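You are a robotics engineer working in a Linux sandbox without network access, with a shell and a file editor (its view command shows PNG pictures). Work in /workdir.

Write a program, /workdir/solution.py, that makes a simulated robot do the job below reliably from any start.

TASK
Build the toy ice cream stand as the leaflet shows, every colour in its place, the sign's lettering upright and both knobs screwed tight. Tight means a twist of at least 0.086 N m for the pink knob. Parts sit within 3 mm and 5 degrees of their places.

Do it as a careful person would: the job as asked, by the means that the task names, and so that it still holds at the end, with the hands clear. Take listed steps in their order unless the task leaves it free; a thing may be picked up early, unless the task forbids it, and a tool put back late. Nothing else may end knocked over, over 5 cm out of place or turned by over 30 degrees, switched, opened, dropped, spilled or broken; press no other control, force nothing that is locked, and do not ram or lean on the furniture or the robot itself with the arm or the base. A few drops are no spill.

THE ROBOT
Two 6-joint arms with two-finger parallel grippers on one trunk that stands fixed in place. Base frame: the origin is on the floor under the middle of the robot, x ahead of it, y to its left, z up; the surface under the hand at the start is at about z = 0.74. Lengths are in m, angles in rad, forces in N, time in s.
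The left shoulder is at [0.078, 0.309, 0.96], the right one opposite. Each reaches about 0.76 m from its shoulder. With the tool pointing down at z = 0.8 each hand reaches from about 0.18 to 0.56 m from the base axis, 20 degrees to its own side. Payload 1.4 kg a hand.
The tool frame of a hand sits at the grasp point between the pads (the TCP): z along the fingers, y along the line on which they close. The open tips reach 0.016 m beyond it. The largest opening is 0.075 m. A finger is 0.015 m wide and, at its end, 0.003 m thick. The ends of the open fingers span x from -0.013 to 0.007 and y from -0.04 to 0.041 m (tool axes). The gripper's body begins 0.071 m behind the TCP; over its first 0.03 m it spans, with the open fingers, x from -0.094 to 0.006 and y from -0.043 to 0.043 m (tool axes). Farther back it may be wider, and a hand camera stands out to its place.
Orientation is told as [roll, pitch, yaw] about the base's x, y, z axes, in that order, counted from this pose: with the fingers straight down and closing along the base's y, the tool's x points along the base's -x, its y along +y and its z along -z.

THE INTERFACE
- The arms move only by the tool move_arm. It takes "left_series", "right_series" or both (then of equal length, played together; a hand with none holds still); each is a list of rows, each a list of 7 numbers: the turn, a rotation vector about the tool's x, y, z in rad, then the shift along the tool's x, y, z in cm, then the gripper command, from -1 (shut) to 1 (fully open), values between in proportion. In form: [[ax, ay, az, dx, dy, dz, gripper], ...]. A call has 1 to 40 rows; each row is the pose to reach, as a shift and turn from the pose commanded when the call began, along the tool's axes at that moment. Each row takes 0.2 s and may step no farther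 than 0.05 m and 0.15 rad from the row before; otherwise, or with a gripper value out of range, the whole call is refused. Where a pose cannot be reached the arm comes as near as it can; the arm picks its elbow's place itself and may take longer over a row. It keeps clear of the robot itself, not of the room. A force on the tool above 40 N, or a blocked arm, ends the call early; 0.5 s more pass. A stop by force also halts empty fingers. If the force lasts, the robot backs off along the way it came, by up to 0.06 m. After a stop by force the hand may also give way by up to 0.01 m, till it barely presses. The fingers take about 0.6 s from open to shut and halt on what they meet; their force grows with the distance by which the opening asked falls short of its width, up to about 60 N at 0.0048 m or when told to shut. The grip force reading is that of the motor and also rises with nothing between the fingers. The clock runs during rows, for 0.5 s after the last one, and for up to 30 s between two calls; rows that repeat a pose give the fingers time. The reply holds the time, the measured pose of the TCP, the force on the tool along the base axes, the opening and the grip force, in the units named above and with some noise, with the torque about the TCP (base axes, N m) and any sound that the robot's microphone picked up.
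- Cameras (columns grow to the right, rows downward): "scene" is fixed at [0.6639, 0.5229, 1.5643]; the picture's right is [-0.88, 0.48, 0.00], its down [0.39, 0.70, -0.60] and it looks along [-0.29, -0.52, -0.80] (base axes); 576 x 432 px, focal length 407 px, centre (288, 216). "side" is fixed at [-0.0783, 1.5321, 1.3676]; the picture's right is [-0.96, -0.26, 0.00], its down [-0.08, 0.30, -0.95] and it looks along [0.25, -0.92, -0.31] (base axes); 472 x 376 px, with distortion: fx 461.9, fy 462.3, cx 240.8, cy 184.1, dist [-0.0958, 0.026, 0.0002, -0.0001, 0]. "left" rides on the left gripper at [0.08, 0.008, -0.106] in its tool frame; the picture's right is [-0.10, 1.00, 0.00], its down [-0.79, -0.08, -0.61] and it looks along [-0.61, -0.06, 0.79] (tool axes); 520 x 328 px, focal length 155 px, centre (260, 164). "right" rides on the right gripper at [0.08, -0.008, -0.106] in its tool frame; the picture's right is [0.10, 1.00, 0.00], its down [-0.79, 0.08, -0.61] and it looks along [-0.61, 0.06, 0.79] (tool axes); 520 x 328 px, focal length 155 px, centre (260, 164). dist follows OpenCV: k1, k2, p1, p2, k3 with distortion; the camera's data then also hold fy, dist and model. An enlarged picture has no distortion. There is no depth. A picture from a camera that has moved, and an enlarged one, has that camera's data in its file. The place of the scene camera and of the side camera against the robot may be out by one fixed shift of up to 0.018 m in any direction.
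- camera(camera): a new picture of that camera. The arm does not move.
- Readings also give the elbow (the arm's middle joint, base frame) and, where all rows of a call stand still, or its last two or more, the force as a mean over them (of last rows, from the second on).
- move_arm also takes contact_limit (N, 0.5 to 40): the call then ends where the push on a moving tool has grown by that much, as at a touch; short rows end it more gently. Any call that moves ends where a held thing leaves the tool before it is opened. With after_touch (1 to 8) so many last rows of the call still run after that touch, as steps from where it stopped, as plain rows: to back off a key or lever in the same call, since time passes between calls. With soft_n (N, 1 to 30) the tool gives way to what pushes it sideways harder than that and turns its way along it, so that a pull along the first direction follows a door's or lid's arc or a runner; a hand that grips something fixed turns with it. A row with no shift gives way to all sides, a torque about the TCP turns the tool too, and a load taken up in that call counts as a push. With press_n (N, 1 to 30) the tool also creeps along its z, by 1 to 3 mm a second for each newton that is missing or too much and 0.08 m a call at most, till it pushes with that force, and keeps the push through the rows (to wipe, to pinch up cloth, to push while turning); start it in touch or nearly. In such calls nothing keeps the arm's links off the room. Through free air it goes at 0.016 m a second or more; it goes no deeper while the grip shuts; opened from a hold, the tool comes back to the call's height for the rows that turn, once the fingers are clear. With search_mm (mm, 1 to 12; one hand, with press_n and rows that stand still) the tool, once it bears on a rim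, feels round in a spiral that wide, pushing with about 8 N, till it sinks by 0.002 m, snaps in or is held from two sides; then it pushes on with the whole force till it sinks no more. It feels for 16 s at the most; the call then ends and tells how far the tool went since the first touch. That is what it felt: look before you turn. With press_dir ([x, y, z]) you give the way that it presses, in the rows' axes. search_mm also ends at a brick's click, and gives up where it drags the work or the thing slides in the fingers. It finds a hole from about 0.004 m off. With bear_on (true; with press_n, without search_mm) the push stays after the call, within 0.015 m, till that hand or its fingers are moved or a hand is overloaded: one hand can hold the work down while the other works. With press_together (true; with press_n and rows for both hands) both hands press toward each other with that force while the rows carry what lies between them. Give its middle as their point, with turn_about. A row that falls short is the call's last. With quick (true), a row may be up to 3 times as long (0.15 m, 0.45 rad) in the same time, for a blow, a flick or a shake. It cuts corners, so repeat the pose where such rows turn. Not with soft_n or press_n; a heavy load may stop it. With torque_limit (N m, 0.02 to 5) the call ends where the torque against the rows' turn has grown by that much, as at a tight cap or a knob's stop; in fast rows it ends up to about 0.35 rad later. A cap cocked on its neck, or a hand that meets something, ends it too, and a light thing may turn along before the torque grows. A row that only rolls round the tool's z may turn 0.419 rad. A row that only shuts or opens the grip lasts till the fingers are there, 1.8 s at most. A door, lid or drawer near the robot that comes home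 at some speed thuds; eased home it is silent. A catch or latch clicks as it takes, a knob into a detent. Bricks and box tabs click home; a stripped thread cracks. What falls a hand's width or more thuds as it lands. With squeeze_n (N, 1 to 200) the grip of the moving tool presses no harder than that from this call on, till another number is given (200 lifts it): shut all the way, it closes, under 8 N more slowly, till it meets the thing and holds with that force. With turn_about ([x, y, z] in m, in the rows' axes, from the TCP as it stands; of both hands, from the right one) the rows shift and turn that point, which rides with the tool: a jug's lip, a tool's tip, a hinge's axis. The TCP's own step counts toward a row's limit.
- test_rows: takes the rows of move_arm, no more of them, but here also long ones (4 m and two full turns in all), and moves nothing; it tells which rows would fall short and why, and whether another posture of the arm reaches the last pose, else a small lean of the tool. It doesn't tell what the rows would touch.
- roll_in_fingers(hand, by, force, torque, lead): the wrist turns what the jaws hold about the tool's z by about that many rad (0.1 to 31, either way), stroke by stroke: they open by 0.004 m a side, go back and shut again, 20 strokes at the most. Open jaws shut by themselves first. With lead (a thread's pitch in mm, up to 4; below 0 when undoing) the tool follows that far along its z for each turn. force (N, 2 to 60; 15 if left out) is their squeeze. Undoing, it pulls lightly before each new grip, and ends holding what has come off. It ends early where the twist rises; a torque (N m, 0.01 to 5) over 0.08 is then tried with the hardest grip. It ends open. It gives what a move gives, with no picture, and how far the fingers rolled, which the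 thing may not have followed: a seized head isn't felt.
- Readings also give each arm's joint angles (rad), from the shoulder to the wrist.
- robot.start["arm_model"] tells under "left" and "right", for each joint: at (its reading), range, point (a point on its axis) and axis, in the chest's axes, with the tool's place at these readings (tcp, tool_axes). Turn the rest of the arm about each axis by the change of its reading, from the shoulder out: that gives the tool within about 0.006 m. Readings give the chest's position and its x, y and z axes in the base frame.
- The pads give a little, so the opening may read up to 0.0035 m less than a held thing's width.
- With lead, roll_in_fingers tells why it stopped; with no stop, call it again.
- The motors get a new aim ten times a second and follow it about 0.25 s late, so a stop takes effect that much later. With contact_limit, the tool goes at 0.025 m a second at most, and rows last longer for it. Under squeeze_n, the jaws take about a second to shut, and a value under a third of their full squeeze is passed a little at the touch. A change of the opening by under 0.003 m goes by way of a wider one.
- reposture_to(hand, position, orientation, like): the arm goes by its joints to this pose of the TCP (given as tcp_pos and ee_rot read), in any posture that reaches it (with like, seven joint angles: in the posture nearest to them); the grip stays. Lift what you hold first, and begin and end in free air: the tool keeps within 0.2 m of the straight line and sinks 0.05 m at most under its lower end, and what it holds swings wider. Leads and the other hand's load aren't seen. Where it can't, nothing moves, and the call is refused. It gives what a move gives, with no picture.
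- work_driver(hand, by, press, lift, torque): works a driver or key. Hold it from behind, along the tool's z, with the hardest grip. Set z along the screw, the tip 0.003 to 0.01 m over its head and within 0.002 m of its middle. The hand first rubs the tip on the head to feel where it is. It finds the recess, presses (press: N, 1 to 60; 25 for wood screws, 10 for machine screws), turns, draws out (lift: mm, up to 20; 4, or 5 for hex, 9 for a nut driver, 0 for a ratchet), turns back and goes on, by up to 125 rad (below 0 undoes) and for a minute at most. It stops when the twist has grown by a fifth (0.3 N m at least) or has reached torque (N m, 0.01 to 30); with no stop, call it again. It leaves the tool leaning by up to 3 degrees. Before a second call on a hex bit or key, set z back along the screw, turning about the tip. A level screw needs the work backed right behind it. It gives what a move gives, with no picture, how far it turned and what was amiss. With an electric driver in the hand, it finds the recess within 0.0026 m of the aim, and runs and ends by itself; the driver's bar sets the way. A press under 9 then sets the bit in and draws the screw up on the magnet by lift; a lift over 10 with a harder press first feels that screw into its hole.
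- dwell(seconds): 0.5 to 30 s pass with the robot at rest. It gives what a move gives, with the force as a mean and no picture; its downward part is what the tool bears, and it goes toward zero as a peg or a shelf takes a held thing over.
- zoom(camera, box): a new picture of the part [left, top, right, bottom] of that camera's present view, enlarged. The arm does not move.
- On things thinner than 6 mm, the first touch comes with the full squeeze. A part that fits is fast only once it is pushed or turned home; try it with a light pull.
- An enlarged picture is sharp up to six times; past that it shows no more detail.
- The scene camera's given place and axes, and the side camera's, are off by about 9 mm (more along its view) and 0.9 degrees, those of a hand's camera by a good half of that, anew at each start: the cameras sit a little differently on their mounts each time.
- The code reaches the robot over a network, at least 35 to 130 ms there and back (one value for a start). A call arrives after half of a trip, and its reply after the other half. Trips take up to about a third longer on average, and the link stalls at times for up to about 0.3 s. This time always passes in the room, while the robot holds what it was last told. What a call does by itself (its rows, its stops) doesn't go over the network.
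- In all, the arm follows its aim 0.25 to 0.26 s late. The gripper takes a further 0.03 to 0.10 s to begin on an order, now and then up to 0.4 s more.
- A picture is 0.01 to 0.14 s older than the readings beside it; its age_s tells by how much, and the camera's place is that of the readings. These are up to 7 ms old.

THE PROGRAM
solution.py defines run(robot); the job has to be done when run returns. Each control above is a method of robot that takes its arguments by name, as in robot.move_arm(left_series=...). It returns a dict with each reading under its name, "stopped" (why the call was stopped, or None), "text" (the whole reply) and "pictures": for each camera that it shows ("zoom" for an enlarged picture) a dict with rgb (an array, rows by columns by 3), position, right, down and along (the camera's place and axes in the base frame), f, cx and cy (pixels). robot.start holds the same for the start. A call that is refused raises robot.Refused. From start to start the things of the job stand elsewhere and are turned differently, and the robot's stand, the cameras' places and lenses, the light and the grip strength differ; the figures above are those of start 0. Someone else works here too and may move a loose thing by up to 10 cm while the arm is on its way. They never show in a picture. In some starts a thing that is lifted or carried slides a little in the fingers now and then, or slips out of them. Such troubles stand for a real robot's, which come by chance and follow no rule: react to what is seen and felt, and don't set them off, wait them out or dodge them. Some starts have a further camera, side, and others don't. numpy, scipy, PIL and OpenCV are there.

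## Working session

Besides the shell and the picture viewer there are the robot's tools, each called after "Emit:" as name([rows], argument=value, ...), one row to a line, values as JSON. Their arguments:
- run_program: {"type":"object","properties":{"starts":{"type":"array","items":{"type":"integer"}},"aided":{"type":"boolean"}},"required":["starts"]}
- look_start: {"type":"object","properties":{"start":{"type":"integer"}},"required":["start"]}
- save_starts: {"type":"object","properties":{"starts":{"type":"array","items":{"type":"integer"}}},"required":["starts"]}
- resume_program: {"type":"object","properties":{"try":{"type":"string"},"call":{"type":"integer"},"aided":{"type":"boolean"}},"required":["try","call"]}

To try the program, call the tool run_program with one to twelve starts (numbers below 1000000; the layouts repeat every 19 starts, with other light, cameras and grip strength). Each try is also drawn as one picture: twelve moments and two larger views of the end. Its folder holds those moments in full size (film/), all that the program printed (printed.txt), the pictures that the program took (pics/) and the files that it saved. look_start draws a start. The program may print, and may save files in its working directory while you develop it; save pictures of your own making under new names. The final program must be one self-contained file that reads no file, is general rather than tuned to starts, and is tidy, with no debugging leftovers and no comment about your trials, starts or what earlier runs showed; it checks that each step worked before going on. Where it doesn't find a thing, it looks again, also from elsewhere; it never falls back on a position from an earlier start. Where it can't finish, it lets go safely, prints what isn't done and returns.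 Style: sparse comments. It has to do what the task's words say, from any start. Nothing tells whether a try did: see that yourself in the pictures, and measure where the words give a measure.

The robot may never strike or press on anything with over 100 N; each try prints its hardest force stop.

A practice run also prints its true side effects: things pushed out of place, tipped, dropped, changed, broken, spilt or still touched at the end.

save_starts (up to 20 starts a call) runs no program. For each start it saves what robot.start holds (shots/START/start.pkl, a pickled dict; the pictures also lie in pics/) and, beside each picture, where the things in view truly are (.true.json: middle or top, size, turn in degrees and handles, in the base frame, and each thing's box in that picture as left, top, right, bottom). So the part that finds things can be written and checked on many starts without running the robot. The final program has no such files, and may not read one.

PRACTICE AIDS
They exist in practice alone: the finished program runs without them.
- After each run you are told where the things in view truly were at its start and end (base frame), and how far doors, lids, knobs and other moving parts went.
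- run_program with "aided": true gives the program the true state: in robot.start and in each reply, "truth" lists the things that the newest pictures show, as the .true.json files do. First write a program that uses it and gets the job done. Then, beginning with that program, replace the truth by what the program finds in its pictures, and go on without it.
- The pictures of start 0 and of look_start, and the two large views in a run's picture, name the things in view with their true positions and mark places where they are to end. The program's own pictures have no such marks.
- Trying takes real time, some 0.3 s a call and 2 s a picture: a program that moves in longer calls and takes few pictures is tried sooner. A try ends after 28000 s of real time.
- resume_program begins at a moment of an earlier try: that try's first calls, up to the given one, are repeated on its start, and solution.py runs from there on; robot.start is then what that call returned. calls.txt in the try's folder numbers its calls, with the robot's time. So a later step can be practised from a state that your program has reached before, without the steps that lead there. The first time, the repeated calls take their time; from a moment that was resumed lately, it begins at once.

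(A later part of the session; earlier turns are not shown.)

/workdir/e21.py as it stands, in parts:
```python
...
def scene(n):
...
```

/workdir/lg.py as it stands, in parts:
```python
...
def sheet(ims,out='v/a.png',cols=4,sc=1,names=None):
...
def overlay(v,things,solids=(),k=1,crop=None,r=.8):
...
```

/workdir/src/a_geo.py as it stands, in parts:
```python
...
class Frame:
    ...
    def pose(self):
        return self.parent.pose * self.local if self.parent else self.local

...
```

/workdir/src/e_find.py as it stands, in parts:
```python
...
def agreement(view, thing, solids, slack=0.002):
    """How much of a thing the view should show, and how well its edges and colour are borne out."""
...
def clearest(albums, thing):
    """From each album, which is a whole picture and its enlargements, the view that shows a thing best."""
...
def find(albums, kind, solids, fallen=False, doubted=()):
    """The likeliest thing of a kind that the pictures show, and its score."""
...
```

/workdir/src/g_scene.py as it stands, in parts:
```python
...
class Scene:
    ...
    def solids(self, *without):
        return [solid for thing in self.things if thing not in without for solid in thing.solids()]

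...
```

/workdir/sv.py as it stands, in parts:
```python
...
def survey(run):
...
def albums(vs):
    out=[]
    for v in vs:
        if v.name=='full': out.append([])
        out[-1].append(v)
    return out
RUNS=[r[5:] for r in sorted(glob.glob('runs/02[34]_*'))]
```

```bash
cd /workdir; sed -n 271,520p src/h_work.py; cat src/x_dev.py; cat exp.py; cat e16.py sv.py
```

```text
    def rate_turns(self, arm, seat):
        """The ways round in which the held thing fits a seat, and their merits."""
        yaws = Grasps(seat.kind).yaws
        turns = Pose(np.zeros((len(yaws), 3)), rz(yaws))
        tools = seat.pose(self.counter) * turns * arm.held.local.inv()
        space = Space(arm, self.obstacles(arm), arm.width + 0.012)
        return turns, space.merit(tools, [0 * UP, seat.depth * UP, (seat.depth + 0.02) * UP], -0.002, 0.01)

    def place(self, arm, seat):
        """Sets the held thing into a seat, and still holds it."""
        thing, depth, turn = arm.held, seat.depth, None

        def over(height):
            return seat.pose(self.counter).raised(height) * turns[turn] * thing.local.inv()

        for attempt in range(9):
            turns, merit = self.rate_turns(arm, seat)
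            if merit.max() == -np.inf:
                raise Trouble(f"no way to set the {thing.kind} as it is held")
            if turn is None or merit[turn] == -np.inf or norm(over(depth + 0.024).minus(arm.pose)[3:]) > 0.08:
                turn = merit.argmax()
                self.travel(arm, over(depth + 0.024))
                self.hover_look(arm, seat, 3, wide=True)
                continue
            aside = 0.0013 * (attempt > 2) * rz(2.5 * attempt)[0]
            arm.advance(over(depth + 0.018).shifted(aside), over(depth + 0.008).shifted(aside))
            self.hover_look(arm, seat, 1)
            say("  aim", thing.pose.minus(seat.pose(self.counter) * turns[turn]) * 1000)  #dbg
            if norm(over(depth + 0.008).minus(arm.pose) * [1, 1, 0.5, 0.1, 0.1, 0.1]) > 0.007:
                continue
            arm.advance(over(depth + 0.005).shifted(aside), over(max(depth - 0.013, -0.005)).shifted(aside), step=0.004)
            height = thing.pose.p[2] - seat.pose(self.counter).p[2]
            say("  down", thing.pose.minus(seat.pose(self.counter) * turns[turn]) * 1000, arm.force)  #dbg
            check(thing)  #dbg
            if self.on_thread(arm, seat) if seat.kind == "knob" and depth else height < max(depth - 0.006, 0.003):
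                if depth > 0.005:
                    arm.nudge(-(height + 0.004) * UP, step=0.005)
                say("  home", thing.pose.minus(seat.pose(self.counter) * turns[turn]) * 1000, arm.force)  #dbg
                return
            arm.nudge(0.037 * UP)
        raise Trouble(f"the {thing.kind} does not go in")

    def release(self, arm, seat):
        """Lets go, draws back, and checks that the thing sits in its seat."""
        thing, pose, arm.held = arm.held, seat.pose(self.counter), None
        turn = thing.pose.yaw + wrap(pose.yaw - thing.pose.yaw, np.pi / 2)
        thing.put(Pose(pose.p if seat.depth else [*thing.pose.p[:2], TABLE], rz(turn)), None, self.counter)
        arm.open_to(arm.width + 0.013)
        arm.nudge(0.045 * way_out(thing.kind, arm.pose), step=0.015)
        expected = thing.local
        around = [other for other in self.near(pose.p, 0.1) if other not in self.loose()]
        for doubt in (1, 4):
            thing.local = expected
            thing.loosen(0.001 * doubt, 0.002 * doubt, 0.01 * doubt, 0.02 * doubt)
            points = np.vstack([thing.pose(thing.shape.skin), cube(pose.p, 0.03)])
            found = self.look(arm, points, [thing] + around)[thing]
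            arm.set_reading(arm.read)
            say("  confirm", thing.pose.minus(pose) * 1000)  #dbg
            check(thing)  #dbg
            if found > 0.4:
                break
        else:
            self.forget(thing)
            raise Trouble(f"the {thing.kind} did not stay where it was set")
        if seat.depth and (norm(thing.pose.p - pose.p) > 0.003 or thing.pose.lean > 0.07):
            raise Trouble(f"the {thing.kind} does not sit right")
        seat.thing = thing

    def fill(self, seat):
        pick, target = self.choose(seat)
        say("choose", seat.kind, pick.arm.side, "%.1f" % pick.merit, "tilt %.0f" % np.degrees(np.pi - pick.grasp.lean), "grip", pick.grasp(PAD) * 1000, "lean %.2f" % pick.lean.lean, "RELAY" * (target is not seat), target.pose(self.counter).p)  #dbg
        self.tried.append(pick)
        self.take(pick)
        self.place(pick.arm, target)
        self.release(pick.arm, target)
        self.tried.pop()
        seat.done = target is seat and seat.kind != "knob"

    # ------------------------------------------------------------ the knobs

    def knob_gap(self, arm, knob):
        """How far a knob is from the sign's top. The posts have play, so the sign may have gone along."""
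        sign = self.sign_seat.thing
        rest = sign.local
        sign.loosen(0.0015, 0.002, 0.015, 0.008)
        knob.loosen(0.002, 0.002, 0.02, 0.02)
        found = self.look(arm, cube(knob.pose.p, 0.035), [knob, sign])
        gap = sign.pose.inv()(knob.pose.p)[2] - sign.shape.height
        sign.local, sign.cov = rest, None
        arm.set_reading(arm.read)
        say("  gap %.1f" % (1000 * gap))  #dbg
        if found[knob] < 0.3:
            raise Trouble("the knob does not show")
        return gap

    def on_thread(self, arm, seat):
        """Whether the held knob has taken its thread. If so, a light pull lifts the post along."""
        if self.knob_gap(arm, arm.held) < THREAD + 0.0015:
            return True
        arm.nudge(0.015 * UP, step=0.004)
        taken = self.knob_gap(arm, arm.held) < THREAD + 0.003
        arm.nudge(-0.015 * UP, step=0.004)
        return taken

    def choose_stroke(self, seat):
        """The arm, the grasp and the range of yaws that give the longest stroke round a knob."""
        grasps, axis, strokes = Grasps("knob"), Pose(seat.pose(self.counter).p), []
        tools, step = axis * grasps.poses, grasps.yaws[1]
        for arm in self.arms:
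            space = Space(arm, self.solids(seat.thing), 0.047)
            everywhere = np.full(tools.p.shape[:2], True)
            merit = space.merit(tools[everywhere], [(-THREAD - 0.001) * UP, 0.006 * UP], 0.001).reshape(everywhere.shape)
            for sort, free in enumerate(np.isfinite(merit).T):
                length, last = longest_run(free)
                span, middle = min(length - 2, 20) * step, (last - (length - 1) / 2) * step
                strokes.append((span - 0.4 * grasps.cost[sort] + 0.01 * length, span, arm, grasps.poses[0, sort], middle))
        _, span, arm, grasp, middle = max(strokes, key=lambda stroke: stroke[0])
        if span < 0.3:
            raise Trouble("no way to turn the knob")
        say("stroke", arm.side, "tilt %.0f" % np.degrees(np.pi - grasp.lean), grasp(PAD) * 1000, "span %.0f" % np.degrees(span))  #dbg
        return arm, grasp, middle + span / 2, middle - span / 2

    def tighten(self, seat):
        """Turns a knob clockwise, stroke by stroke, till it is down and the twist has stopped two strokes."""
        knob, (arm, grasp, first, last) = seat.thing, self.choose_stroke(seat)
        home, middle = seat.pose(self.counter).p - THREAD * UP, (first + last) / 2
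        gap, stops = knob.pose.p[2] - home[2], 0

        def at(yaw, height):
            return Pose(home + height * UP, rz(yaw)) * grasp

        def yaw_now():
            return middle + wrap((arm.pose * grasp.inv()).yaw - middle)

        def arc(yaw, height, step=0.135):
            return [at(a, height) for a in np.linspace(yaw_now(), yaw, int(abs(yaw - yaw_now()) / step) + 2)[1:]]

        def measure():
            knob.put(Pose(home + gap * UP), None, self.counter)
            return np.clip(self.knob_gap(arm, knob), 0, THREAD + 0.003)

        self.make_way(arm)
        arm.opening = 0.047
        self.travel(arm, at(middle, gap + 0.025))
        self.look(arm, cube(knob.centre, 0.04), [thing for thing in self.near(home, 0.05)], wide=True)
        arm.learn(lasting=False)
        arm.move(at(middle, gap + 0.001), step=0.01)
        for count in range(int(THREAD / PITCH * 2 * np.pi / (first - last) * 1.5) + 6):
            if count % 5 == 0 or stops:
                gap = measure()
            if stops and gap > 0.002:
                stops = 0
            arm.arrive(*arc(first, gap + 0.001), turn=0.145)
            arm.open_to(0, squeeze_n=SQUEEZE)
            if abs(arm.width - 0.029) > 0.004:
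                raise Trouble("the fingers missed the knob")
            way = arc(last, gap - 0.003 * (gap > THREAD - 0.001), 0.135 if gap > 0.0012 else 0.07)
            stopped = arm.move(*way, turn=0.145, rest=1, torque_limit=TWIST)
            turned = first - yaw_now()
            say("  turned %.2f" % turned, stopped, "gap %.1f" % (1000 * gap), "w %.4f" % arm.width, (arm.pose * grasp.inv()).minus(Pose(home + gap * UP, rz(yaw_now()))) * 1000, arm.torque)  #dbg
            gap, stops = max(gap - PITCH * turned / (2 * np.pi), 0), stops + 1 if stopped else 0
            arm.open_to(0.047)
            if stops > 1 and turned < 0.4:
                break
        else:
            raise Trouble("the knob does not get tight")
        arm.arrive(*arc(middle, 0.001), at(middle, 0.03), turn=0.145)
        if measure() > 0.002:
            raise Trouble("the knob is stuck above the sign")
        seat.done = True

    # ------------------------------------------------------------ the whole job

    def set_down(self, arm):
        """Stands the held thing on a free place of the table."""
        for spot in self.spots(arm.held, np.array([0.33, arm.chain.base[1] / 3, TABLE])):
            if self.rate_turns(arm, spot)[1].max() > 1:
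                self.place(arm, spot)
                return self.release(arm, spot)
        raise Trouble(f"no place to set the {arm.held.kind} down")

    def clear_hands(self):
        for arm in sorted(self.arms, key=lambda arm: -norm(arm.pose.p - arm.parking.p)):
            if arm.held:
                arm.open_to(0)
                if arm.width < 0.005:
                    self.things.remove(arm.held)
                    arm.held = None
            if arm.held:
                self.set_down(arm)
            elif arm.opening == 0:
                arm.open_to(arm.width + 0.013)
            self.park(arm)

    def let_go(self):
        """The last resort: lowers what a hand still holds till it rests on something, and leaves it there."""
        for arm in self.arms:
            if arm.held:
                with suppress(Trouble):
                    bottom = arm.held.pose(arm.held.shape.vertices)[:, 2].min()
                    arm.follow([arm.command.raised(TABLE - bottom)], 0.01, contact_limit=8)
                arm.held = None
                with suppress(Trouble):
                    arm.open_to(arm.width + 0.013)
                    arm.nudge(0.06 * UP)
                    self.park(arm)

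    def undone(self):
        return [seat for seat in self.seats if not seat.done]

    def tidy_up(self):
        self.clear_hands()
        self.review()

    def next_step(self):
        seat = self.undone()[0]
        if seat.thing:
            self.tighten(seat)
        else:
            self.fill(seat)

    def build(self):
        """Prepares, then fills seat after seat. After a trouble, and at the end, all is checked anew."""
        troubles = []
        while self.chores or self.undone():
            try:
                if self.chores:
                    self.chores[0]()
                    self.chores.pop(0)
                else:
                    self.next_step()
                    self.chores = [] if self.undone() else [self.tidy_up]
                if not self.chores: robot_debug.mark(self)  #dbg
            except (Trouble, self.refusal) as trouble:
                print("Trouble:", trouble)
                say("TROUBLE", trouble)  #dbg
                troubles.append(str(trouble))
                if len(troubles) > 24 or troubles.count(troubles[-1]) > 7:
                    break
                self.chores = self.chores or [self.tidy_up]
        with suppress(Trouble, self.refusal):
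            self.clear_hands()
        self.let_go()
        undone = ", ".join(seat.kind for seat in self.undone())
        print(f"Not done: {undone}." if undone else "The stand is built and both knobs are tight.")


import pickle, time, sys, traceback, os
D = np.radians
KIND={'toy ice cream counter':'counter','toy cone':'cone','toy cream swirl':'swirl','toy cherry':'cherry','toy toffee stick':'toffee','green post':'post','ice cream sign':'sign',**{c+' toy scoop':c for c in 'pink yellow blue brown green purple'.split()}}
class Spy:
    """Logs every call."""
    def __init__(s, robot):
        global robot_debug
        robot_debug = s
        s.r = robot; s.start = robot.start; s.Refused = robot.Refused; s.log = []; s.truth = {}; s.n = 0; s.t = 0; s.views = []; s.scene = None; s.nd = 0
        s.take(robot.start); s.f = open('dbg.txt', 'w'); s.t0 = time.time()
    def take(s, r):
        if r.get('truth'): s.last = r['truth']; s.truth_n = s.n
    def __getattr__(s, name):
        if name.startswith('__') or name == 'last': raise AttributeError(name)
        def f(**k):
            r = getattr(s.r, name)(**k); s.n += 1
            s.t = r.get('time_s', s.t); s.take(r)
            s.log.append((name, k, {a: b for a, b in r.items() if a != 'pictures'}))
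            extra = [l for l in r['text'].split('\n') if not l.startswith(('left_', 'right_', 'chest', 'time_s', 'taken')) and 'joints allow' not in l and 'of its own' not in l and 'as much as was asked' not in l]
            if extra: say('   >>', name, ' | '.join(extra)[:400])
            return r
        return f
    def keep(s, name, pic, scene):
        s.scene = scene; P = camera_pose(pic); cam = [c for c in scene.fixed + [a.camera for a in scene.arms] if c.name == name][0]
        s.views.append(dict(cam=name, n=s.n, rgb=cv2.imencode('.jpg', pic['rgb'], [1, 97])[1], p=P.p, R=P.R, f=pic['f'], c=np.array([pic['cx'], pic['cy']]) - .5, truth=getattr(s, 'last', None),
            est=(cam.frame.pose.p, cam.frame.pose.R), arms={a.side: (a.pose.p, a.pose.R, a.width) for a in scene.arms}, things=[(t.kind, t.pose.p, t.pose.R) for t in scene.things]))
    def draw(s, views, things, scene):
        ims = []
        for v in views:
            im = np.uint8(v.rgb).copy()
            for t in things:
                for p in Outline(v, t, scene.solids(), gap=8).pixels: cv2.circle(im, tuple(np.int32(p * 16)), 13, (0, 255, 0), -1, 16, 4)
            ims.append(cv2.resize(im, (int(im.shape[1] * 328 / im.shape[0]), 328), interpolation=cv2.INTER_AREA))
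        cv2.imwrite('L%04d.jpg' % s.n, np.hstack(ims)[:, :, ::-1])
    def mark(s, b):
        s.nd += 1; stash(b, 'm%02d' % s.nd); s.save()
    def save(s):
        pickle.dump((s.log, s.views), open('log.pkl', 'wb'))
def say(*a):
    s = robot_debug
    np.set_printoptions(precision=3 if a and a[0] in ('travel',) else 1 if any(isinstance(x, np.ndarray) and abs(x).max() > 1.2 for x in a) else 4, suppress=True, linewidth=300, legacy='1.25')
    print(f'[{s.n} {s.t:.0f}]', *a, file=s.f, flush=True)
def true_things():
    out = []
    for t in getattr(robot_debug, 'last', []):
        if t['name'] in KIND:
            th = Thing(KIND[t['name']], Pose([*t['centre'][:2], t['centre'][2] - SHAPES[KIND[t['name']]].centre[2]], rz(D(t['yaw'])))); th.tilt = t['tilt']; out.append(th)
    return out
def gauge():
    C = [t for t in true_things() if t.kind == 'counter']
    if C: robot_debug.C = C[0]
    return robot_debug.scene.counter.pose * robot_debug.C.pose.inv()
def check(thing):
    if not true_things(): return
    G = gauge(); T = [t for t in true_things() if t.kind == thing.kind]
    if T:
        t = min(T, key=lambda t: norm(G(t.centre) - thing.centre))
        say('    truth-est', thing.kind, (G(t.centre) - thing.centre) * 1000, 'tilt', t.tilt, 'est %.1f' % np.degrees(thing.pose.lean), 'dyaw %.1f' % np.degrees(wrap((G * t.pose).yaw - thing.pose.yaw, np.pi / 2)) if thing.shape.turns else '', 'age', robot_debug.n - robot_debug.truth_n)
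def stash(b, name):
    robot = robot_debug; cams = b.fixed + [a.camera for a in b.arms]
    class P(pickle.Pickler):
        def persistent_id(s, o):
            if o is robot: return 'robot'
            if isinstance(o, type) and o.__name__ in globals() and globals()[o.__name__] is o and o.__module__ == Pose.__module__: return 'cls ' + o.__name__
            if o is robot.Refused: return 'refused'
            if isinstance(o, Shape): return 'shape ' + [k for k, v in SHAPES.items() if v is o][0]
    P(open(name + '.pkl', 'wb'), 2).dump(b); say('STASH', name, 'call', robot.n)
def unstash(path):
    class U(pickle.Unpickler):
        def persistent_load(s, i): return robot_debug if i == 'robot' else robot_debug.Refused if i == 'refused' else globals()[i[4:]] if i[0] == 'c' else SHAPES[i[6:]]
    b = U(open(path, 'rb')).load(); robot_debug.scene = b; return b
def guarded(go):
    def run(robot):
        robot = Spy(robot)
        try: go(robot)
        except Exception: say(traceback.format_exc()); print(traceback.format_exc()[-300:])
        finally: robot.save(); say('real %.0f s' % (time.time() - robot.t0))
    return run
@guarded
def run(robot):
    b=Builder(robot)
    while b.chores: b.chores.pop(0)()
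    robot.mark(b)
    b.review()
    s=b.sign_seat; sign=[t for t in b.things if t.kind=='sign'][0]
    if b.cramped(sign):
        b.ease_out(sign); sign=[t for t in b.things if t.kind=='sign'][0]; say('sign now',sign.pose.p,sign.pose.yaw)
from sv import *
from multiprocessing import Pool
ORDER=[('leaflet',1),('sign',1),('post',2)]+[(k,1) for k in 'blue purple green pink yellow brown cherry toffee'.split()]+[('knob',2),('cone',3),('swirl',1)]
def one(r):
    vs,T,C=survey(r); t0=time.time(); known=[C]; out=r[9:]+':'
    if 'noside' in sys.argv: vs=[v for v in vs if v.cam!='side']
    if 'fixed' in sys.argv: vs=[v for v in vs if v.cam in('side','scene')]
    A=albums(vs); out+='%d'%len(A); S=lambda:[s for t in known for s in t.solids()]
    for kind,cnt in ORDER:
        t1=time.time(); o=[]
        err=lambda t:min([norm(t.pose.p-x.pose.p)*1000 for x in T if x.kind==kind] or [0])
        for i in range(cnt+('false' in sys.argv)):
            s,t=find(A,kind,S())
            o.append(('/' if i==cnt else ',' if i else '')+'%.0f'%(100*s)+('(%.0f)'%err(t) if t and i<cnt and err(t)>3 else ''))
            if t and i<cnt and s>0.15: known.append(t)
            if kind=='leaflet' and t and not i: o.append('<%.2f %.2f %.2f>'%(*t.pose.p[:2],t.pose.yaw))
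        if kind=='post':
            a,b=known[-2:]; known.append(Thing('holder', Pose([*(a.pose.p + b.pose.p)[:2] / 2, TABLE], rz(heading(b.pose.p - a.pose.p)))))
        out+=' %s:'%kind[:3]+''.join(o)+('[%.0fs]'%(time.time()-t1) if time.time()-t1>6 else '')
    vs[0].screens=list
    return out+' %.0fs'%(time.time()-t0), overlay(vs[0],known,r=.6)
if __name__=='__main__':
    cv2.setNumThreads(1); ims=[]
    for o,im in Pool(2).imap(one,[r for r in RUNS if r[9:] in sys.argv or 'all' in sys.argv]): print(o,flush=True); ims.append(im)
    sheet(ims,'v/a.png',cols=3)
"""survey data offline"""
from lg import *
import lg
def say(*a): pass
def survey(run):
    log,vs=getlog(run); n=int(run.split('start')[1]); st=pickle.load(open('shots/0/start.pkl','rb'))
    class R: start=st
    arms={s:Arm(R,s) for s in SIDES}; seen={}
    for f in glob.glob(f'shots/{n%19}/pics/*.true.json')+glob.glob(f'shots/{1007+n%19}/pics/*.true.json'):
        seen.update({(t['name'],*np.round(t['centre'],2)):t for t in json.load(open(f))['things']})
    T=true_things(list(seen.values())); C=[t for t in T if t.kind=='counter'][0]; out=[]
    if not any('name' in d for d in vs):
        name=None
        for d in vs:
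            if len(d['things'])>1: break
            box=log[d['n']-1][1]['box']; full=box[0]==0 and box[1]==0 and box[2]>=d['v'].size[0] and box[3]>=d['v'].size[1]
            if name and (d['cam']!=name or d['n']!=last+1): name=None
            nxt=[x for x in vs if x['n']==d['n']+1 and x['cam']==d['cam']]
            if d['things'] and full and nxt and norm(nxt[0]['est'][0]-d['est'][0])<3e-4: name=d['cam']; d['name']='full'
            elif name: d['name']='tile'
            last=d['n']
    vs=[d for d in vs if 'name' in d]
    E=[Pose(p,R) for k,p,R in vs[-1]['things'] if k=='counter'][0]; G=E*C.pose.inv()
    for t in T: t.local=G*t.local
    for d in vs:
        for s,a in arms.items(): a.hand.local=Pose(*d['arms'][s][:2]); a.width=d['arms'][s][2]
        v=d['v']; v.screens=[x for s,a in arms.items() for x in a.solids(s==d['cam'])].copy; v.frame=Frame(Pose(*d['est'])); v.cam=d['cam']; v.name=d['name']; v.cell=d.get('cell'); out.append(v)
    return out,T,C
def crop(v,p,size=0.11,n=110):
    u=v.pixels(p); k=n/(size*v.scale(p))
    M=np.float32([[k,0,n/2-k*u[0]],[0,k,n/2-k*u[1]]]); return cv2.warpAffine(v.rgb,M,(n,n),flags=cv2.INTER_AREA)
def best_views(vs,p):
    groups={}
    for v in vs:
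        if v.name=='tile' and v.inside(v.pixels(p),10) and not v.hidden(p[None],v.screens())[0]:
            groups.setdefault(tuple(v.frame.pose.p.round(2)),[]).append(v)
    return [min(g,key=lambda v:norm(v.cell-p)) for g in groups.values()]
def albums(vs):
    out=[]
    for v in vs:
        if v.name=='full': out.append([])
        out[-1].append(v)
    return out
RUNS=[r[5:] for r in sorted(glob.glob('runs/02[34]_*'))]
```

```bash
cat /tmp/bash_jobs.1000/803ceb7e6bba/rc; cut -c1-300 /tmp/bash_jobs.1000/803ceb7e6bba/stdout; ps aux | grep e16 | cut -c1-200; cd /workdir; ls -d runs/02[34]_*; cat lg.py build.sh
```

```text
agent     7521  0.0  0.0   4320  2688 ?        S    23:13   0:00 grep e16
runs/023_start20
runs/023_start21
runs/023_start22
runs/023_start23
runs/023_start24
runs/023_start27
runs/023_start28
runs/023_start29
runs/023_start30
runs/023_start32
runs/023_start33
runs/023_start34
runs/024_start0
runs/024_start13
runs/024_start15
runs/024_start17
runs/024_start4
runs/024_start9
import glob,pickle,sys,time,json
for f in sorted(glob.glob('/workdir/src/[a-w]_*.py')): exec(compile(open(f).read(),f,'exec'))
np.set_printoptions(precision=4,suppress=True,linewidth=200)
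D=np.radians
def getlog(r):
    log,vs=pickle.load(open(glob.glob(f'runs/{r}*/log.pkl')[0],'rb'))
    for d in vs:
        d['v']=View(dict(rgb=cv2.imdecode(d['rgb'],1),f=d['f'],cx=d['c'][0]+.5,cy=d['c'][1]+.5),Frame(Pose(d['p'],d['R'])))
    return log,vs
def u8(i): return np.uint8(np.clip(i,0,255))
def sheet(ims,out='v/a.png',cols=4,sc=1,names=None):
    ims=[cv2.resize(u8(i),None,fx=sc,fy=sc,interpolation=cv2.INTER_AREA) for i in ims]
    h=max(i.shape[0] for i in ims);w=max(i.shape[1] for i in ims);cols=min(cols,len(ims))
    M=np.zeros((-(-len(ims)//cols)*h,cols*w,3),np.uint8)
    for k,i in enumerate(ims):
        i=i.copy()
        if names: cv2.putText(i,str(names[k]),(3,14),0,0.5,(255,255,0),1)
        M[k//cols*h:k//cols*h+i.shape[0],k%cols*w:k%cols*w+i.shape[1]]=i
    cv2.imwrite(out,M[:,:,::-1])
def dots(im,u,c=(0,255,0),r=.8):
    for p in u: cv2.circle(im,tuple(np.int32(np.clip(p,-3000,3000)*16)),int(r*16),c,-1,16,4)
    return im
def overlay(v,things,solids=(),k=1,crop=None,r=.8):
    im=u8(cv2.resize(v.rgb,None,fx=k,fy=k,interpolation=cv2.INTER_CUBIC)); us=[]
    for t in things:
        o=Outline(v,t,solids); dots(im,(o.pixels+.5)*k-.5,r=r); us.append(o.pixels)
    if crop:
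        u=np.vstack(us)
        if len(u):
            c=((u.min(0)+u.max(0))/2*k).astype(int); x,y=np.clip(c-crop//2,0,np.maximum(np.array(im.shape[1::-1])-crop,0)); im=im[y:y+crop,x:x+crop]
    return im
KIND={'toy ice cream counter':'counter','toy cone':'cone','toy cream swirl':'swirl','toy cherry':'cherry','toy toffee stick':'toffee','green post':'post','ice cream sign':'sign',**{c+' toy scoop':c for c in 'pink yellow blue brown green purple'.split()}}
def true_things(truth):
    return [Thing(KIND[t['name']],Pose([*t['centre'][:2],t['foot_top_z'][0]],rz(D(t['yaw'])))) for t in truth if t['name'] in KIND]
cd /workdir; cat "$@" > solution.py; python3 -c "import ast;ast.parse(open('solution.py').read())"; datecat: /tmp/bash_jobs.1000/803ceb7e6bba/rc: No such file or directory
```

```bash
cd /workdir; cat e23.py; cat e21.py; cat e15.py; cat ed.py; sleep 45; cut -c1-400 /tmp/bash_jobs.1000/803ceb7e6bba/stdout
```

```text
from e21 import *
import lg
lg.say=say
for n in map(int,sys.argv[1:]):
    b,st,seen=scene(n); sign=[t for t in b.things if t.kind=='sign'][0]
    for seat in b.seats:
        if seat.kind=='sign': break
        seat.thing=[t for t in b.loose() if t.kind==seat.kind][0]; seat.thing.local=seat.pose(b.counter)
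    class Stop(Exception): pass
    def app(arm,thing,grasp):
        T=thing.pose*grasp; print('   tool',T.p,'z',T.R[:,2],'x',T.R[:,0]); raise Stop
    b.approach=app
    for a in b.arms: a.open_to=lambda *a:None
    for i in range(5):
        try:
            t0=time.time(); pick,target=b.choose(seat); print(n,pick.arm.side,pick.merit,pick.grasp(PAD),pick.lean.lean,target is seat,time.time()-t0); break
        except Stop:
            inward, outward = np.sign(sign.pose.R[0, :2])[:, None] * np.eye(3)[:2]
            c=sign.pose(inward*0.06); a=-0.027/0.195*np.cross(inward,outward)[2]
            sign.local=sign.local.twisted(np.r_[sign.pose.R@inward*0.018,0,0,a],c)
from lg import *
def say(*a): print('   ',*a)
def scene(n):
    st=pickle.load(open(f'shots/{n}/start.pkl','rb')); seen={}
    for cam in('scene','side','left','right'):
        try:
            for t in json.load(open(f'shots/{n}/pics/000_{cam}.true.json'))['things']: seen[(t['name'],*t['centre'])]=t
        except FileNotFoundError: pass
    T=true_things(list(seen.values()))
    class R: start=st; Refused=ValueError
    b=Builder(R); b.things=T; b.counter=[t for t in T if t.kind=='counter'][0]
    p,q=[t for t in T if t.kind=='post']; T.append(Thing('holder', Pose([*(p.pose.p + q.pose.p)[:2] / 2, TABLE], rz(heading(p.pose.p - q.pose.p)))))
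    return b,st,seen
if __name__=='__main__':
  for n in range(19):
    b,st,seen=scene(n); s=[t for t in b.things if t.kind=='sign'][0]; C=b.counter
    v=View(st['pictures']['scene'],Frame(camera_pose(st['pictures']['scene']))); t0=time.time()
    c=list(islice(sightings([v],'counter',stances('counter'),[]),3))
    print(n,'sign',s.pose.p[:2].round(3),'yaw %.0f'%np.degrees(s.pose.yaw),'tilt',[t['tilt'] for t in seen.values() if 'sign' in t['name']],'counter',C.pose.p[:2].round(2),'%.0f'%np.degrees(C.pose.yaw),[('%.0f'%(1000*norm(x.pose.p-C.pose.p)),'%.0f'%np.degrees(wrap(x.pose.yaw-C.pose.yaw,np.pi))) for x in c],'%.0fs'%(time.time()-t0))
from lg import *
def say(*a): print('   ',*a)
for n in map(int,sys.argv[1:]):
    st=pickle.load(open(f'shots/{n}/start.pkl','rb')); seen={}
    for cam in('scene','side','left','right'):
        try:
            for t in json.load(open(f'shots/{n}/pics/000_{cam}.true.json'))['things']: seen[(t['name'],*t['centre'])]=t
        except FileNotFoundError: pass
    T=true_things(list(seen.values()))
    class R: start=st; Refused=ValueError
    b=Builder(R); b.things=T; b.counter=[t for t in T if t.kind=='counter'][0]; t0=time.time()
    p,q=[t for t in T if t.kind=='post']; T.append(Thing('holder', Pose([*(p.pose.p + q.pose.p)[:2] / 2, TABLE], rz(heading(p.pose.p - q.pose.p)))))
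    out=f'{n}: '
    for seat in b.seats:
        if seat.kind=='knob':
            seat.thing=Thing('knob',seat.pose(b.counter)); T.append(seat.thing); o=[]
            import lg; lg.say=lambda *a:o.append(a); b.choose_stroke(seat); out+=' knob:%s%s/%s'%(o[0][1][0],o[0][2][5:],o[0][4][5:]); continue
        while not seat.thing:
            try: pick,target=b.choose(seat)
            except Trouble: out+=f' {seat.kind[:3]}:NONE'; seat.thing=[t for t in b.loose() if t.kind==seat.kind][0]; seat.thing.local=seat.pose(b.counter); break
            out+=' %s:%s%d%s%s(%.1f)'%(pick.thing.kind[:3],pick.arm.side[0],round(np.degrees(np.pi-pick.grasp.lean)),'L%.2f'%pick.lean.lean if pick.lean.lean>.01 else '','' if target is seat else '>RELAY%s'%target.pose(b.counter).p[:2].round(2),pick.merit)
            pick.thing.local=target.pose(b.counter); target.thing=pick.thing
    print(out,'%.0fs'%(time.time()-t0),flush=True)
def edit(f,*pairs):
    s=open(f).read()
    if isinstance(pairs[0],str): pairs=list(zip(pairs[::2],pairs[1::2]))
    for a,b in pairs:
        assert s.count(a)==1,(f,a,s.count(a))
        s=s.replace(a,b)
    open(f,'w').write(s)
def swap(f,a,b,new):
    s=open(f).read(); i=s.index(a); j=s.index(b,i+1) if b else len(s); open(f,'w').write(s[:i]+new+s[j:])
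28:8 lea:69<0.74 0.09 -0.04>/11[11s] sig:41/0[52s] pos:47,53/45 blu:61/2 pur:61/0 gre:61/2 pin:53/5[6s] yel:59/9 bro:64/17[6s] che:43/6[6s] tof:51/18 kno:60,55/0 con:51,56,58/16[16s] swi:64/21 131s
33:8 lea:63<0.73 -0.04 0.01>/11[8s] sig:42/14[54s] pos:52,46/7[8s] blu:66/2 pur:67/0 gre:53/1 pin:62/4 yel:43/8[9s] bro:69/25[9s] che:61/24 tof:71/25 kno:58,50/0 con:65,53,34/15[23s] swi:50/29 142s
0:8 lea:76<0.64 0.03 -0.08>/11[9s] sig:35/18[67s] pos:49,54/5[7s] blu:74/2 pur:61/2 gre:65/2[6s] pin:70/6[6s] yel:71/15[6s] bro:54/11 che:50/7 tof:66/19 kno:61,62/0 con:62,59,60/11[15s] swi:70/16 140s
13:8 lea:80<0.66 0.04 -0.00>/0[10s] sig:46/27[54s] pos:56,51/7[7s] blu:68/0 pur:67/0 gre:64/4 pin:52/7 yel:69/9[7s] bro:49/8[7s] che:61/9 tof:68/23 kno:58,56/0 con:57,56,62/11[15s] swi:70/16 125s
15:7 lea:71<0.72 -0.03 0.01>/15[8s] sig:69/29[137s] pos:50,51/6[7s] blu:64/1 pur:70/0 gre:50/2 pin:46(3)/10[6s] yel:57/9[6s] bro:66/8[7s] che:64/0 tof:74/23 kno:51,40/0 con:66,64,57/11[16s] swi:71/11[7s] 215s
17:8 lea:74<0.66 -0.13 0.05>/13[8s] sig:55/7[73s] pos:53,61/5[8s] blu:75/3 pur:69/1 gre:56/3 pin:66/5[7s] yel:66/4[7s] bro:62/12[7s] che:63/11 tof:71/22[6s] kno:59,53/0 con:61,56,62/8[20s] swi:68/14[6s] 161s
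4:7 lea:74<0.77 0.02 -0.02>/8[20s] sig:39/8[70s] pos:49,51/39[7s] blu:46/2 pur:48/0 gre:63/6 pin:51/5 yel:67/7[7s] bro:53/12[6s] che:39/14[8s] tof:63/16 kno:46,44/0 con:52,47,45/15[19s] swi:59/17 168s
9:7 lea:78<0.66 0.06 -0.02>/2[7s] sig:43/5[69s] pos:39,42/9[13s] blu:52/1 pur:57/1 gre:64/6 pin:45/4 yel:66/13[7s] bro:69/16[8s] che:55/20 tof:55/20 kno:46,40/0 con:56,55,55/17[18s] swi:55/27 156s
```

```bash
cd /workdir; cat > e31.py <<'E'
from sv import *
ims=[]
for r in RUNS:
    if r[9:] not in sys.argv: continue
    vs,T,C=survey(r); A=albums(vs); known=[t for t in T if t.kind!='post']; S=lambda:[s for t in known for s in t.solids()]
    P=[t for t in T if t.kind=='post']; print(r,[p.pose.p for p in P])
    for i in range(3):
        s,t=find(A,'post',S()); print(s,t.pose.p,t.pose.lean,t.pose.yaw,[np.round(agreement(v,t,S()),2) for v in clearest(A,t)]); known.append(t)
    ims+=[overlay(v,[t],S(),crop=300) for v in clearest(A,t)][:4]
sheet(ims,'v/a.png',cols=4)
E
OMP_NUM_THREADS=1 python3 e31.py 28 4
```

```text
023_start28 [array([ 0.628 , -0.1842,  0.745 ]), array([ 0.608 , -0.2358,  0.745 ])]
0.4740294038318994 [ 0.6293 -0.1852  0.745 ] 0.010610598538060624 0.7479064405396016 [array([1.  , 0.55]), array([0.75, 0.49]), array([0., 0.]), array([0., 0.]), array([1.  , 0.55]), array([0.59, 0.54]), array([0., 0.]), array([0.44, 0.33])]
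0.5285099547376482 [ 0.6084 -0.235   0.7442] 0.005281424631239346 0.8218829370440992 [array([0.57, 0.27]), array([0.69, 0.64]), array([0.04, 0.24]), array([0.04, 0.24]), array([1. , 0.6]), array([0.42, 0.68]), array([0., 0.]), array([0.77, 0.68])]
0.4510310837461314 [ 0.6376 -0.2048  0.7422] 0.018825368930854954 0.8199047478449681 [array([0.53, 0.46]), array([0.32, 0.84]), array([0., 0.]), array([0., 0.]), array([0.26, 0.69]), array([0.13, 0.04]), array([0., 0.]), array([0., 0.])]
024_start4 [array([ 0.7038, -0.1273,  0.745 ]), array([ 0.6723, -0.1737,  0.745 ])]
0.49309948000112297 [ 0.6736 -0.173   0.7445] 0.0014033947664268145 0.9865032160731628 [array([0.76, 0.45]), array([0.81, 0.56]), array([0., 0.]), array([0., 0.]), array([0.41, 0.45]), array([0.68, 0.71]), array([0.37, 0.5 ])]
0.5124000008576152 [ 0.7049 -0.1261  0.7443] 0.010485736360337615 1.0191114613960752 [array([0.9 , 0.64]), array([0.58, 0.64]), array([0., 0.]), array([0., 0.]), array([0.27, 0.4 ]), array([0.55, 0.56]), array([0.06, 0.05])]
0.3918582229161995 [ 0.7048 -0.1316  0.7436] 0.012136627891559724 1.3329681322164746 [array([0., 0.]), array([0.28, 0.79]), array([0., 0.]), array([0., 0.]), array([0., 0.]), array([0.12, 0.44]), array([0., 0.])]
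```

```bash
cd /workdir; cat > e32.py <<'E'
from e21 import *
for n in range(19):
    b,st,seen=scene(n); s=[t for t in b.things if t.kind=='sign'][0]; C=b.counter
    V=s.pose(s.shape.vertices)
    print(n,'sign',s.pose.p[:2].round(3),'yaw %.0f'%np.degrees(s.pose.yaw),'xmin %.3f'%V[:,0].min(),'ends',s.pose([0.135,0,0])[:2].round(3),s.pose([-0.135,0,0])[:2].round(3),'counter',C.pose.p[:2].round(2),'%.0f'%np.degrees(C.pose.yaw))
E
OMP_NUM_THREADS=1 python3 e32.py; OMP_NUM_THREADS=1 timeout 400 python3 e23.py 0 13 17 18; grep -n -A12 "ease out" runs/024_start{0,13,17}/dbg.txt | cut -c1-200 | head -60
```

```text
0 sign [0.197 0.015] yaw -96 xmin 0.172 ends [ 0.183 -0.119] [0.211 0.149] counter [0.35 0.01] -86
1 sign [ 0.3   -0.077] yaw -85 xmin 0.277 ends [ 0.312 -0.211] [0.288 0.057] counter [ 0.45 -0.05] -91
2 sign [ 0.251 -0.107] yaw -97 xmin 0.224 ends [ 0.235 -0.241] [0.267 0.027] counter [ 0.4  -0.06] -87
3 sign [ 0.274 -0.077] yaw -90 xmin 0.263 ends [ 0.274 -0.212] [0.274 0.058] counter [ 0.41 -0.06] -86
4 sign [ 0.288 -0.097] yaw -90 xmin 0.277 ends [ 0.288 -0.232] [0.288 0.038] counter [0.48 0.02] -6
5 sign [ 0.348 -0.064] yaw -88 xmin 0.332 ends [ 0.353 -0.199] [0.343 0.071] counter [ 0.47 -0.08] -90
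6 sign [ 0.285 -0.03 ] yaw -90 xmin 0.274 ends [ 0.285 -0.165] [0.285 0.105] counter [ 0.39 -0.01] 91
7 sign [ 0.255 -0.101] yaw -92 xmin 0.239 ends [ 0.25  -0.236] [0.26  0.034] counter [ 0.41 -0.08] -95
8 sign [ 0.327 -0.033] yaw -90 xmin 0.316 ends [ 0.327 -0.168] [0.327 0.102] counter [ 0.44 -0.04] -88
9 sign [ 0.285 -0.03 ] yaw -90 xmin 0.274 ends [ 0.285 -0.165] [0.285 0.105] counter [ 0.42 -0.05] -87
10 sign [0.25  0.054] yaw -90 xmin 0.239 ends [ 0.25  -0.081] [0.25  0.189] counter [0.47 0.06] 6
11 sign [ 0.254 -0.1  ] yaw -100 xmin 0.220 ends [ 0.231 -0.233] [0.277 0.033] counter [ 0.49 -0.02] 56
12 sign [ 0.357 -0.108] yaw -89 xmin 0.344 ends [ 0.359 -0.243] [0.355 0.027] counter [ 0.46 -0.12] -89
13 sign [0.198 0.052] yaw -93 xmin 0.180 ends [ 0.191 -0.083] [0.205 0.187] counter [0.44 0.  ] 10
14 sign [ 0.335 -0.03 ] yaw -90 xmin 0.324 ends [ 0.335 -0.165] [0.335 0.105] counter [ 0.47 -0.03] -104
15 sign [ 0.256 -0.092] yaw -90 xmin 0.245 ends [ 0.256 -0.227] [0.256 0.043] counter [ 0.4 -0.1] -98
16 sign [0.347 0.014] yaw -96 xmin 0.322 ends [ 0.333 -0.12 ] [0.361 0.148] counter [0.46 0.01] -90
17 sign [ 0.194 -0.093] yaw -92 xmin 0.178 ends [ 0.189 -0.228] [0.199 0.042] counter [ 0.36 -0.1 ] -99
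18 sign [ 0.221 -0.072] yaw -85 xmin 0.198 ends [ 0.233 -0.206] [0.209 0.062] counter [ 0.35 -0.11] -88
    ease out right 545 1.5725236979327182 [0.197 0.015 0.74 ] -1.6755160819145565
   tool [ 0.1847 -0.136   0.7635] z [-0.4501  0.3735 -0.8111] x [-0.5502  0.5994  0.5814]
0 right 2.2982126142583983 [0.    0.    0.022] 0.27000000000000035 True 4.806422472000122
    ease out right 117 1.897609906346561 [0.198 0.052 0.74 ] -1.6231562043547263
   tool [ 0.1901 -0.0991  0.7646] z [-0.2669  0.2472 -0.9315] x [-0.96    0.0166  0.2794]
    ease out left 82 1.9365934327221215 [0.2072 0.0701 0.74  ] -1.4846946658931879
   tool [0.193  0.2205 0.7648] z [-0.1693 -0.2536 -0.9524] x [-0.9464 -0.228   0.2289]
13 left 3.0608971919763794 [0.    0.    0.022] 0.1499999999999988 True 4.159051418304443
    ease out right 868 1.6334632855364424 [ 0.194 -0.093  0.74 ] -1.6057029118347832
   tool [ 0.1922 -0.2458  0.7631] z [-0.4502  0.4425 -0.7756] x [-0.457   0.632   0.6259]
17 right 2.3177175791593516 [0.    0.    0.022] 0.27000000000000035 True 4.165116548538208
18 right 2.865678006278062 [0.    0.    0.022] 0.1499999999999988 True 6.997925519943237
runs/024_start13/dbg.txt:69:[143 110] ease out right 133 1.7166087704439383 [0.2092 0.0414 0.7391] 1.5209327833035613
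runs/024_start13/dbg.txt-70-[144 117] travel right [array([ 0.25 , -0.335,  0.92 ]), array([ 0.199, -0.115,  0.813])]
runs/024_start13/dbg.txt-71-[147 121]   look sign:0.43[71, 98] hand [-1.5 -0.1  1.8 -0.9  2.9  0.4]
runs/024_start13/dbg.txt-72-[149 123]   look sign:0.58[67] hand [-0.1 -0.1  0.1 -2.6  0.2 -0.1]
runs/024_start13/dbg.txt-73-[153 130] travel right [array([ 0.24 , -0.315,  0.904]), array([ 0.19, -0.5 ,  1.  ])]
runs/024_start13/dbg.txt-74-[183 135] counter 1.49 0.65 [ 0.4548 -0.0066  0.74  ] 0.16695056795237898
runs/024_start13/dbg.txt-75-[183 135] find sign  0.21 [0.213  0.0603 0.7383] lean 0.00
runs/024_start13/dbg.txt-76-[183 135] travel left [array([0.255, 0.323, 1.03 ])]
runs/024_start13/dbg.txt-77-[185 150] register left 0 0.95 doubt 0.0031
runs/024_start13/dbg.txt-78-[185 150]   hand off left [-0.1  1.1 -0.6 -0.7 -0.   3.1]
runs/024_start13/dbg.txt-79-[190 150] travel left [array([0.336, 0.176, 1.03 ])]
runs/024_start13/dbg.txt-80-[192 152] register left 0 0.96 doubt 0.0016
runs/024_start13/dbg.txt-81-[192 152]   hand off left [ 0.8  0.4  0.1  0.8 -0.6  2.7]
```

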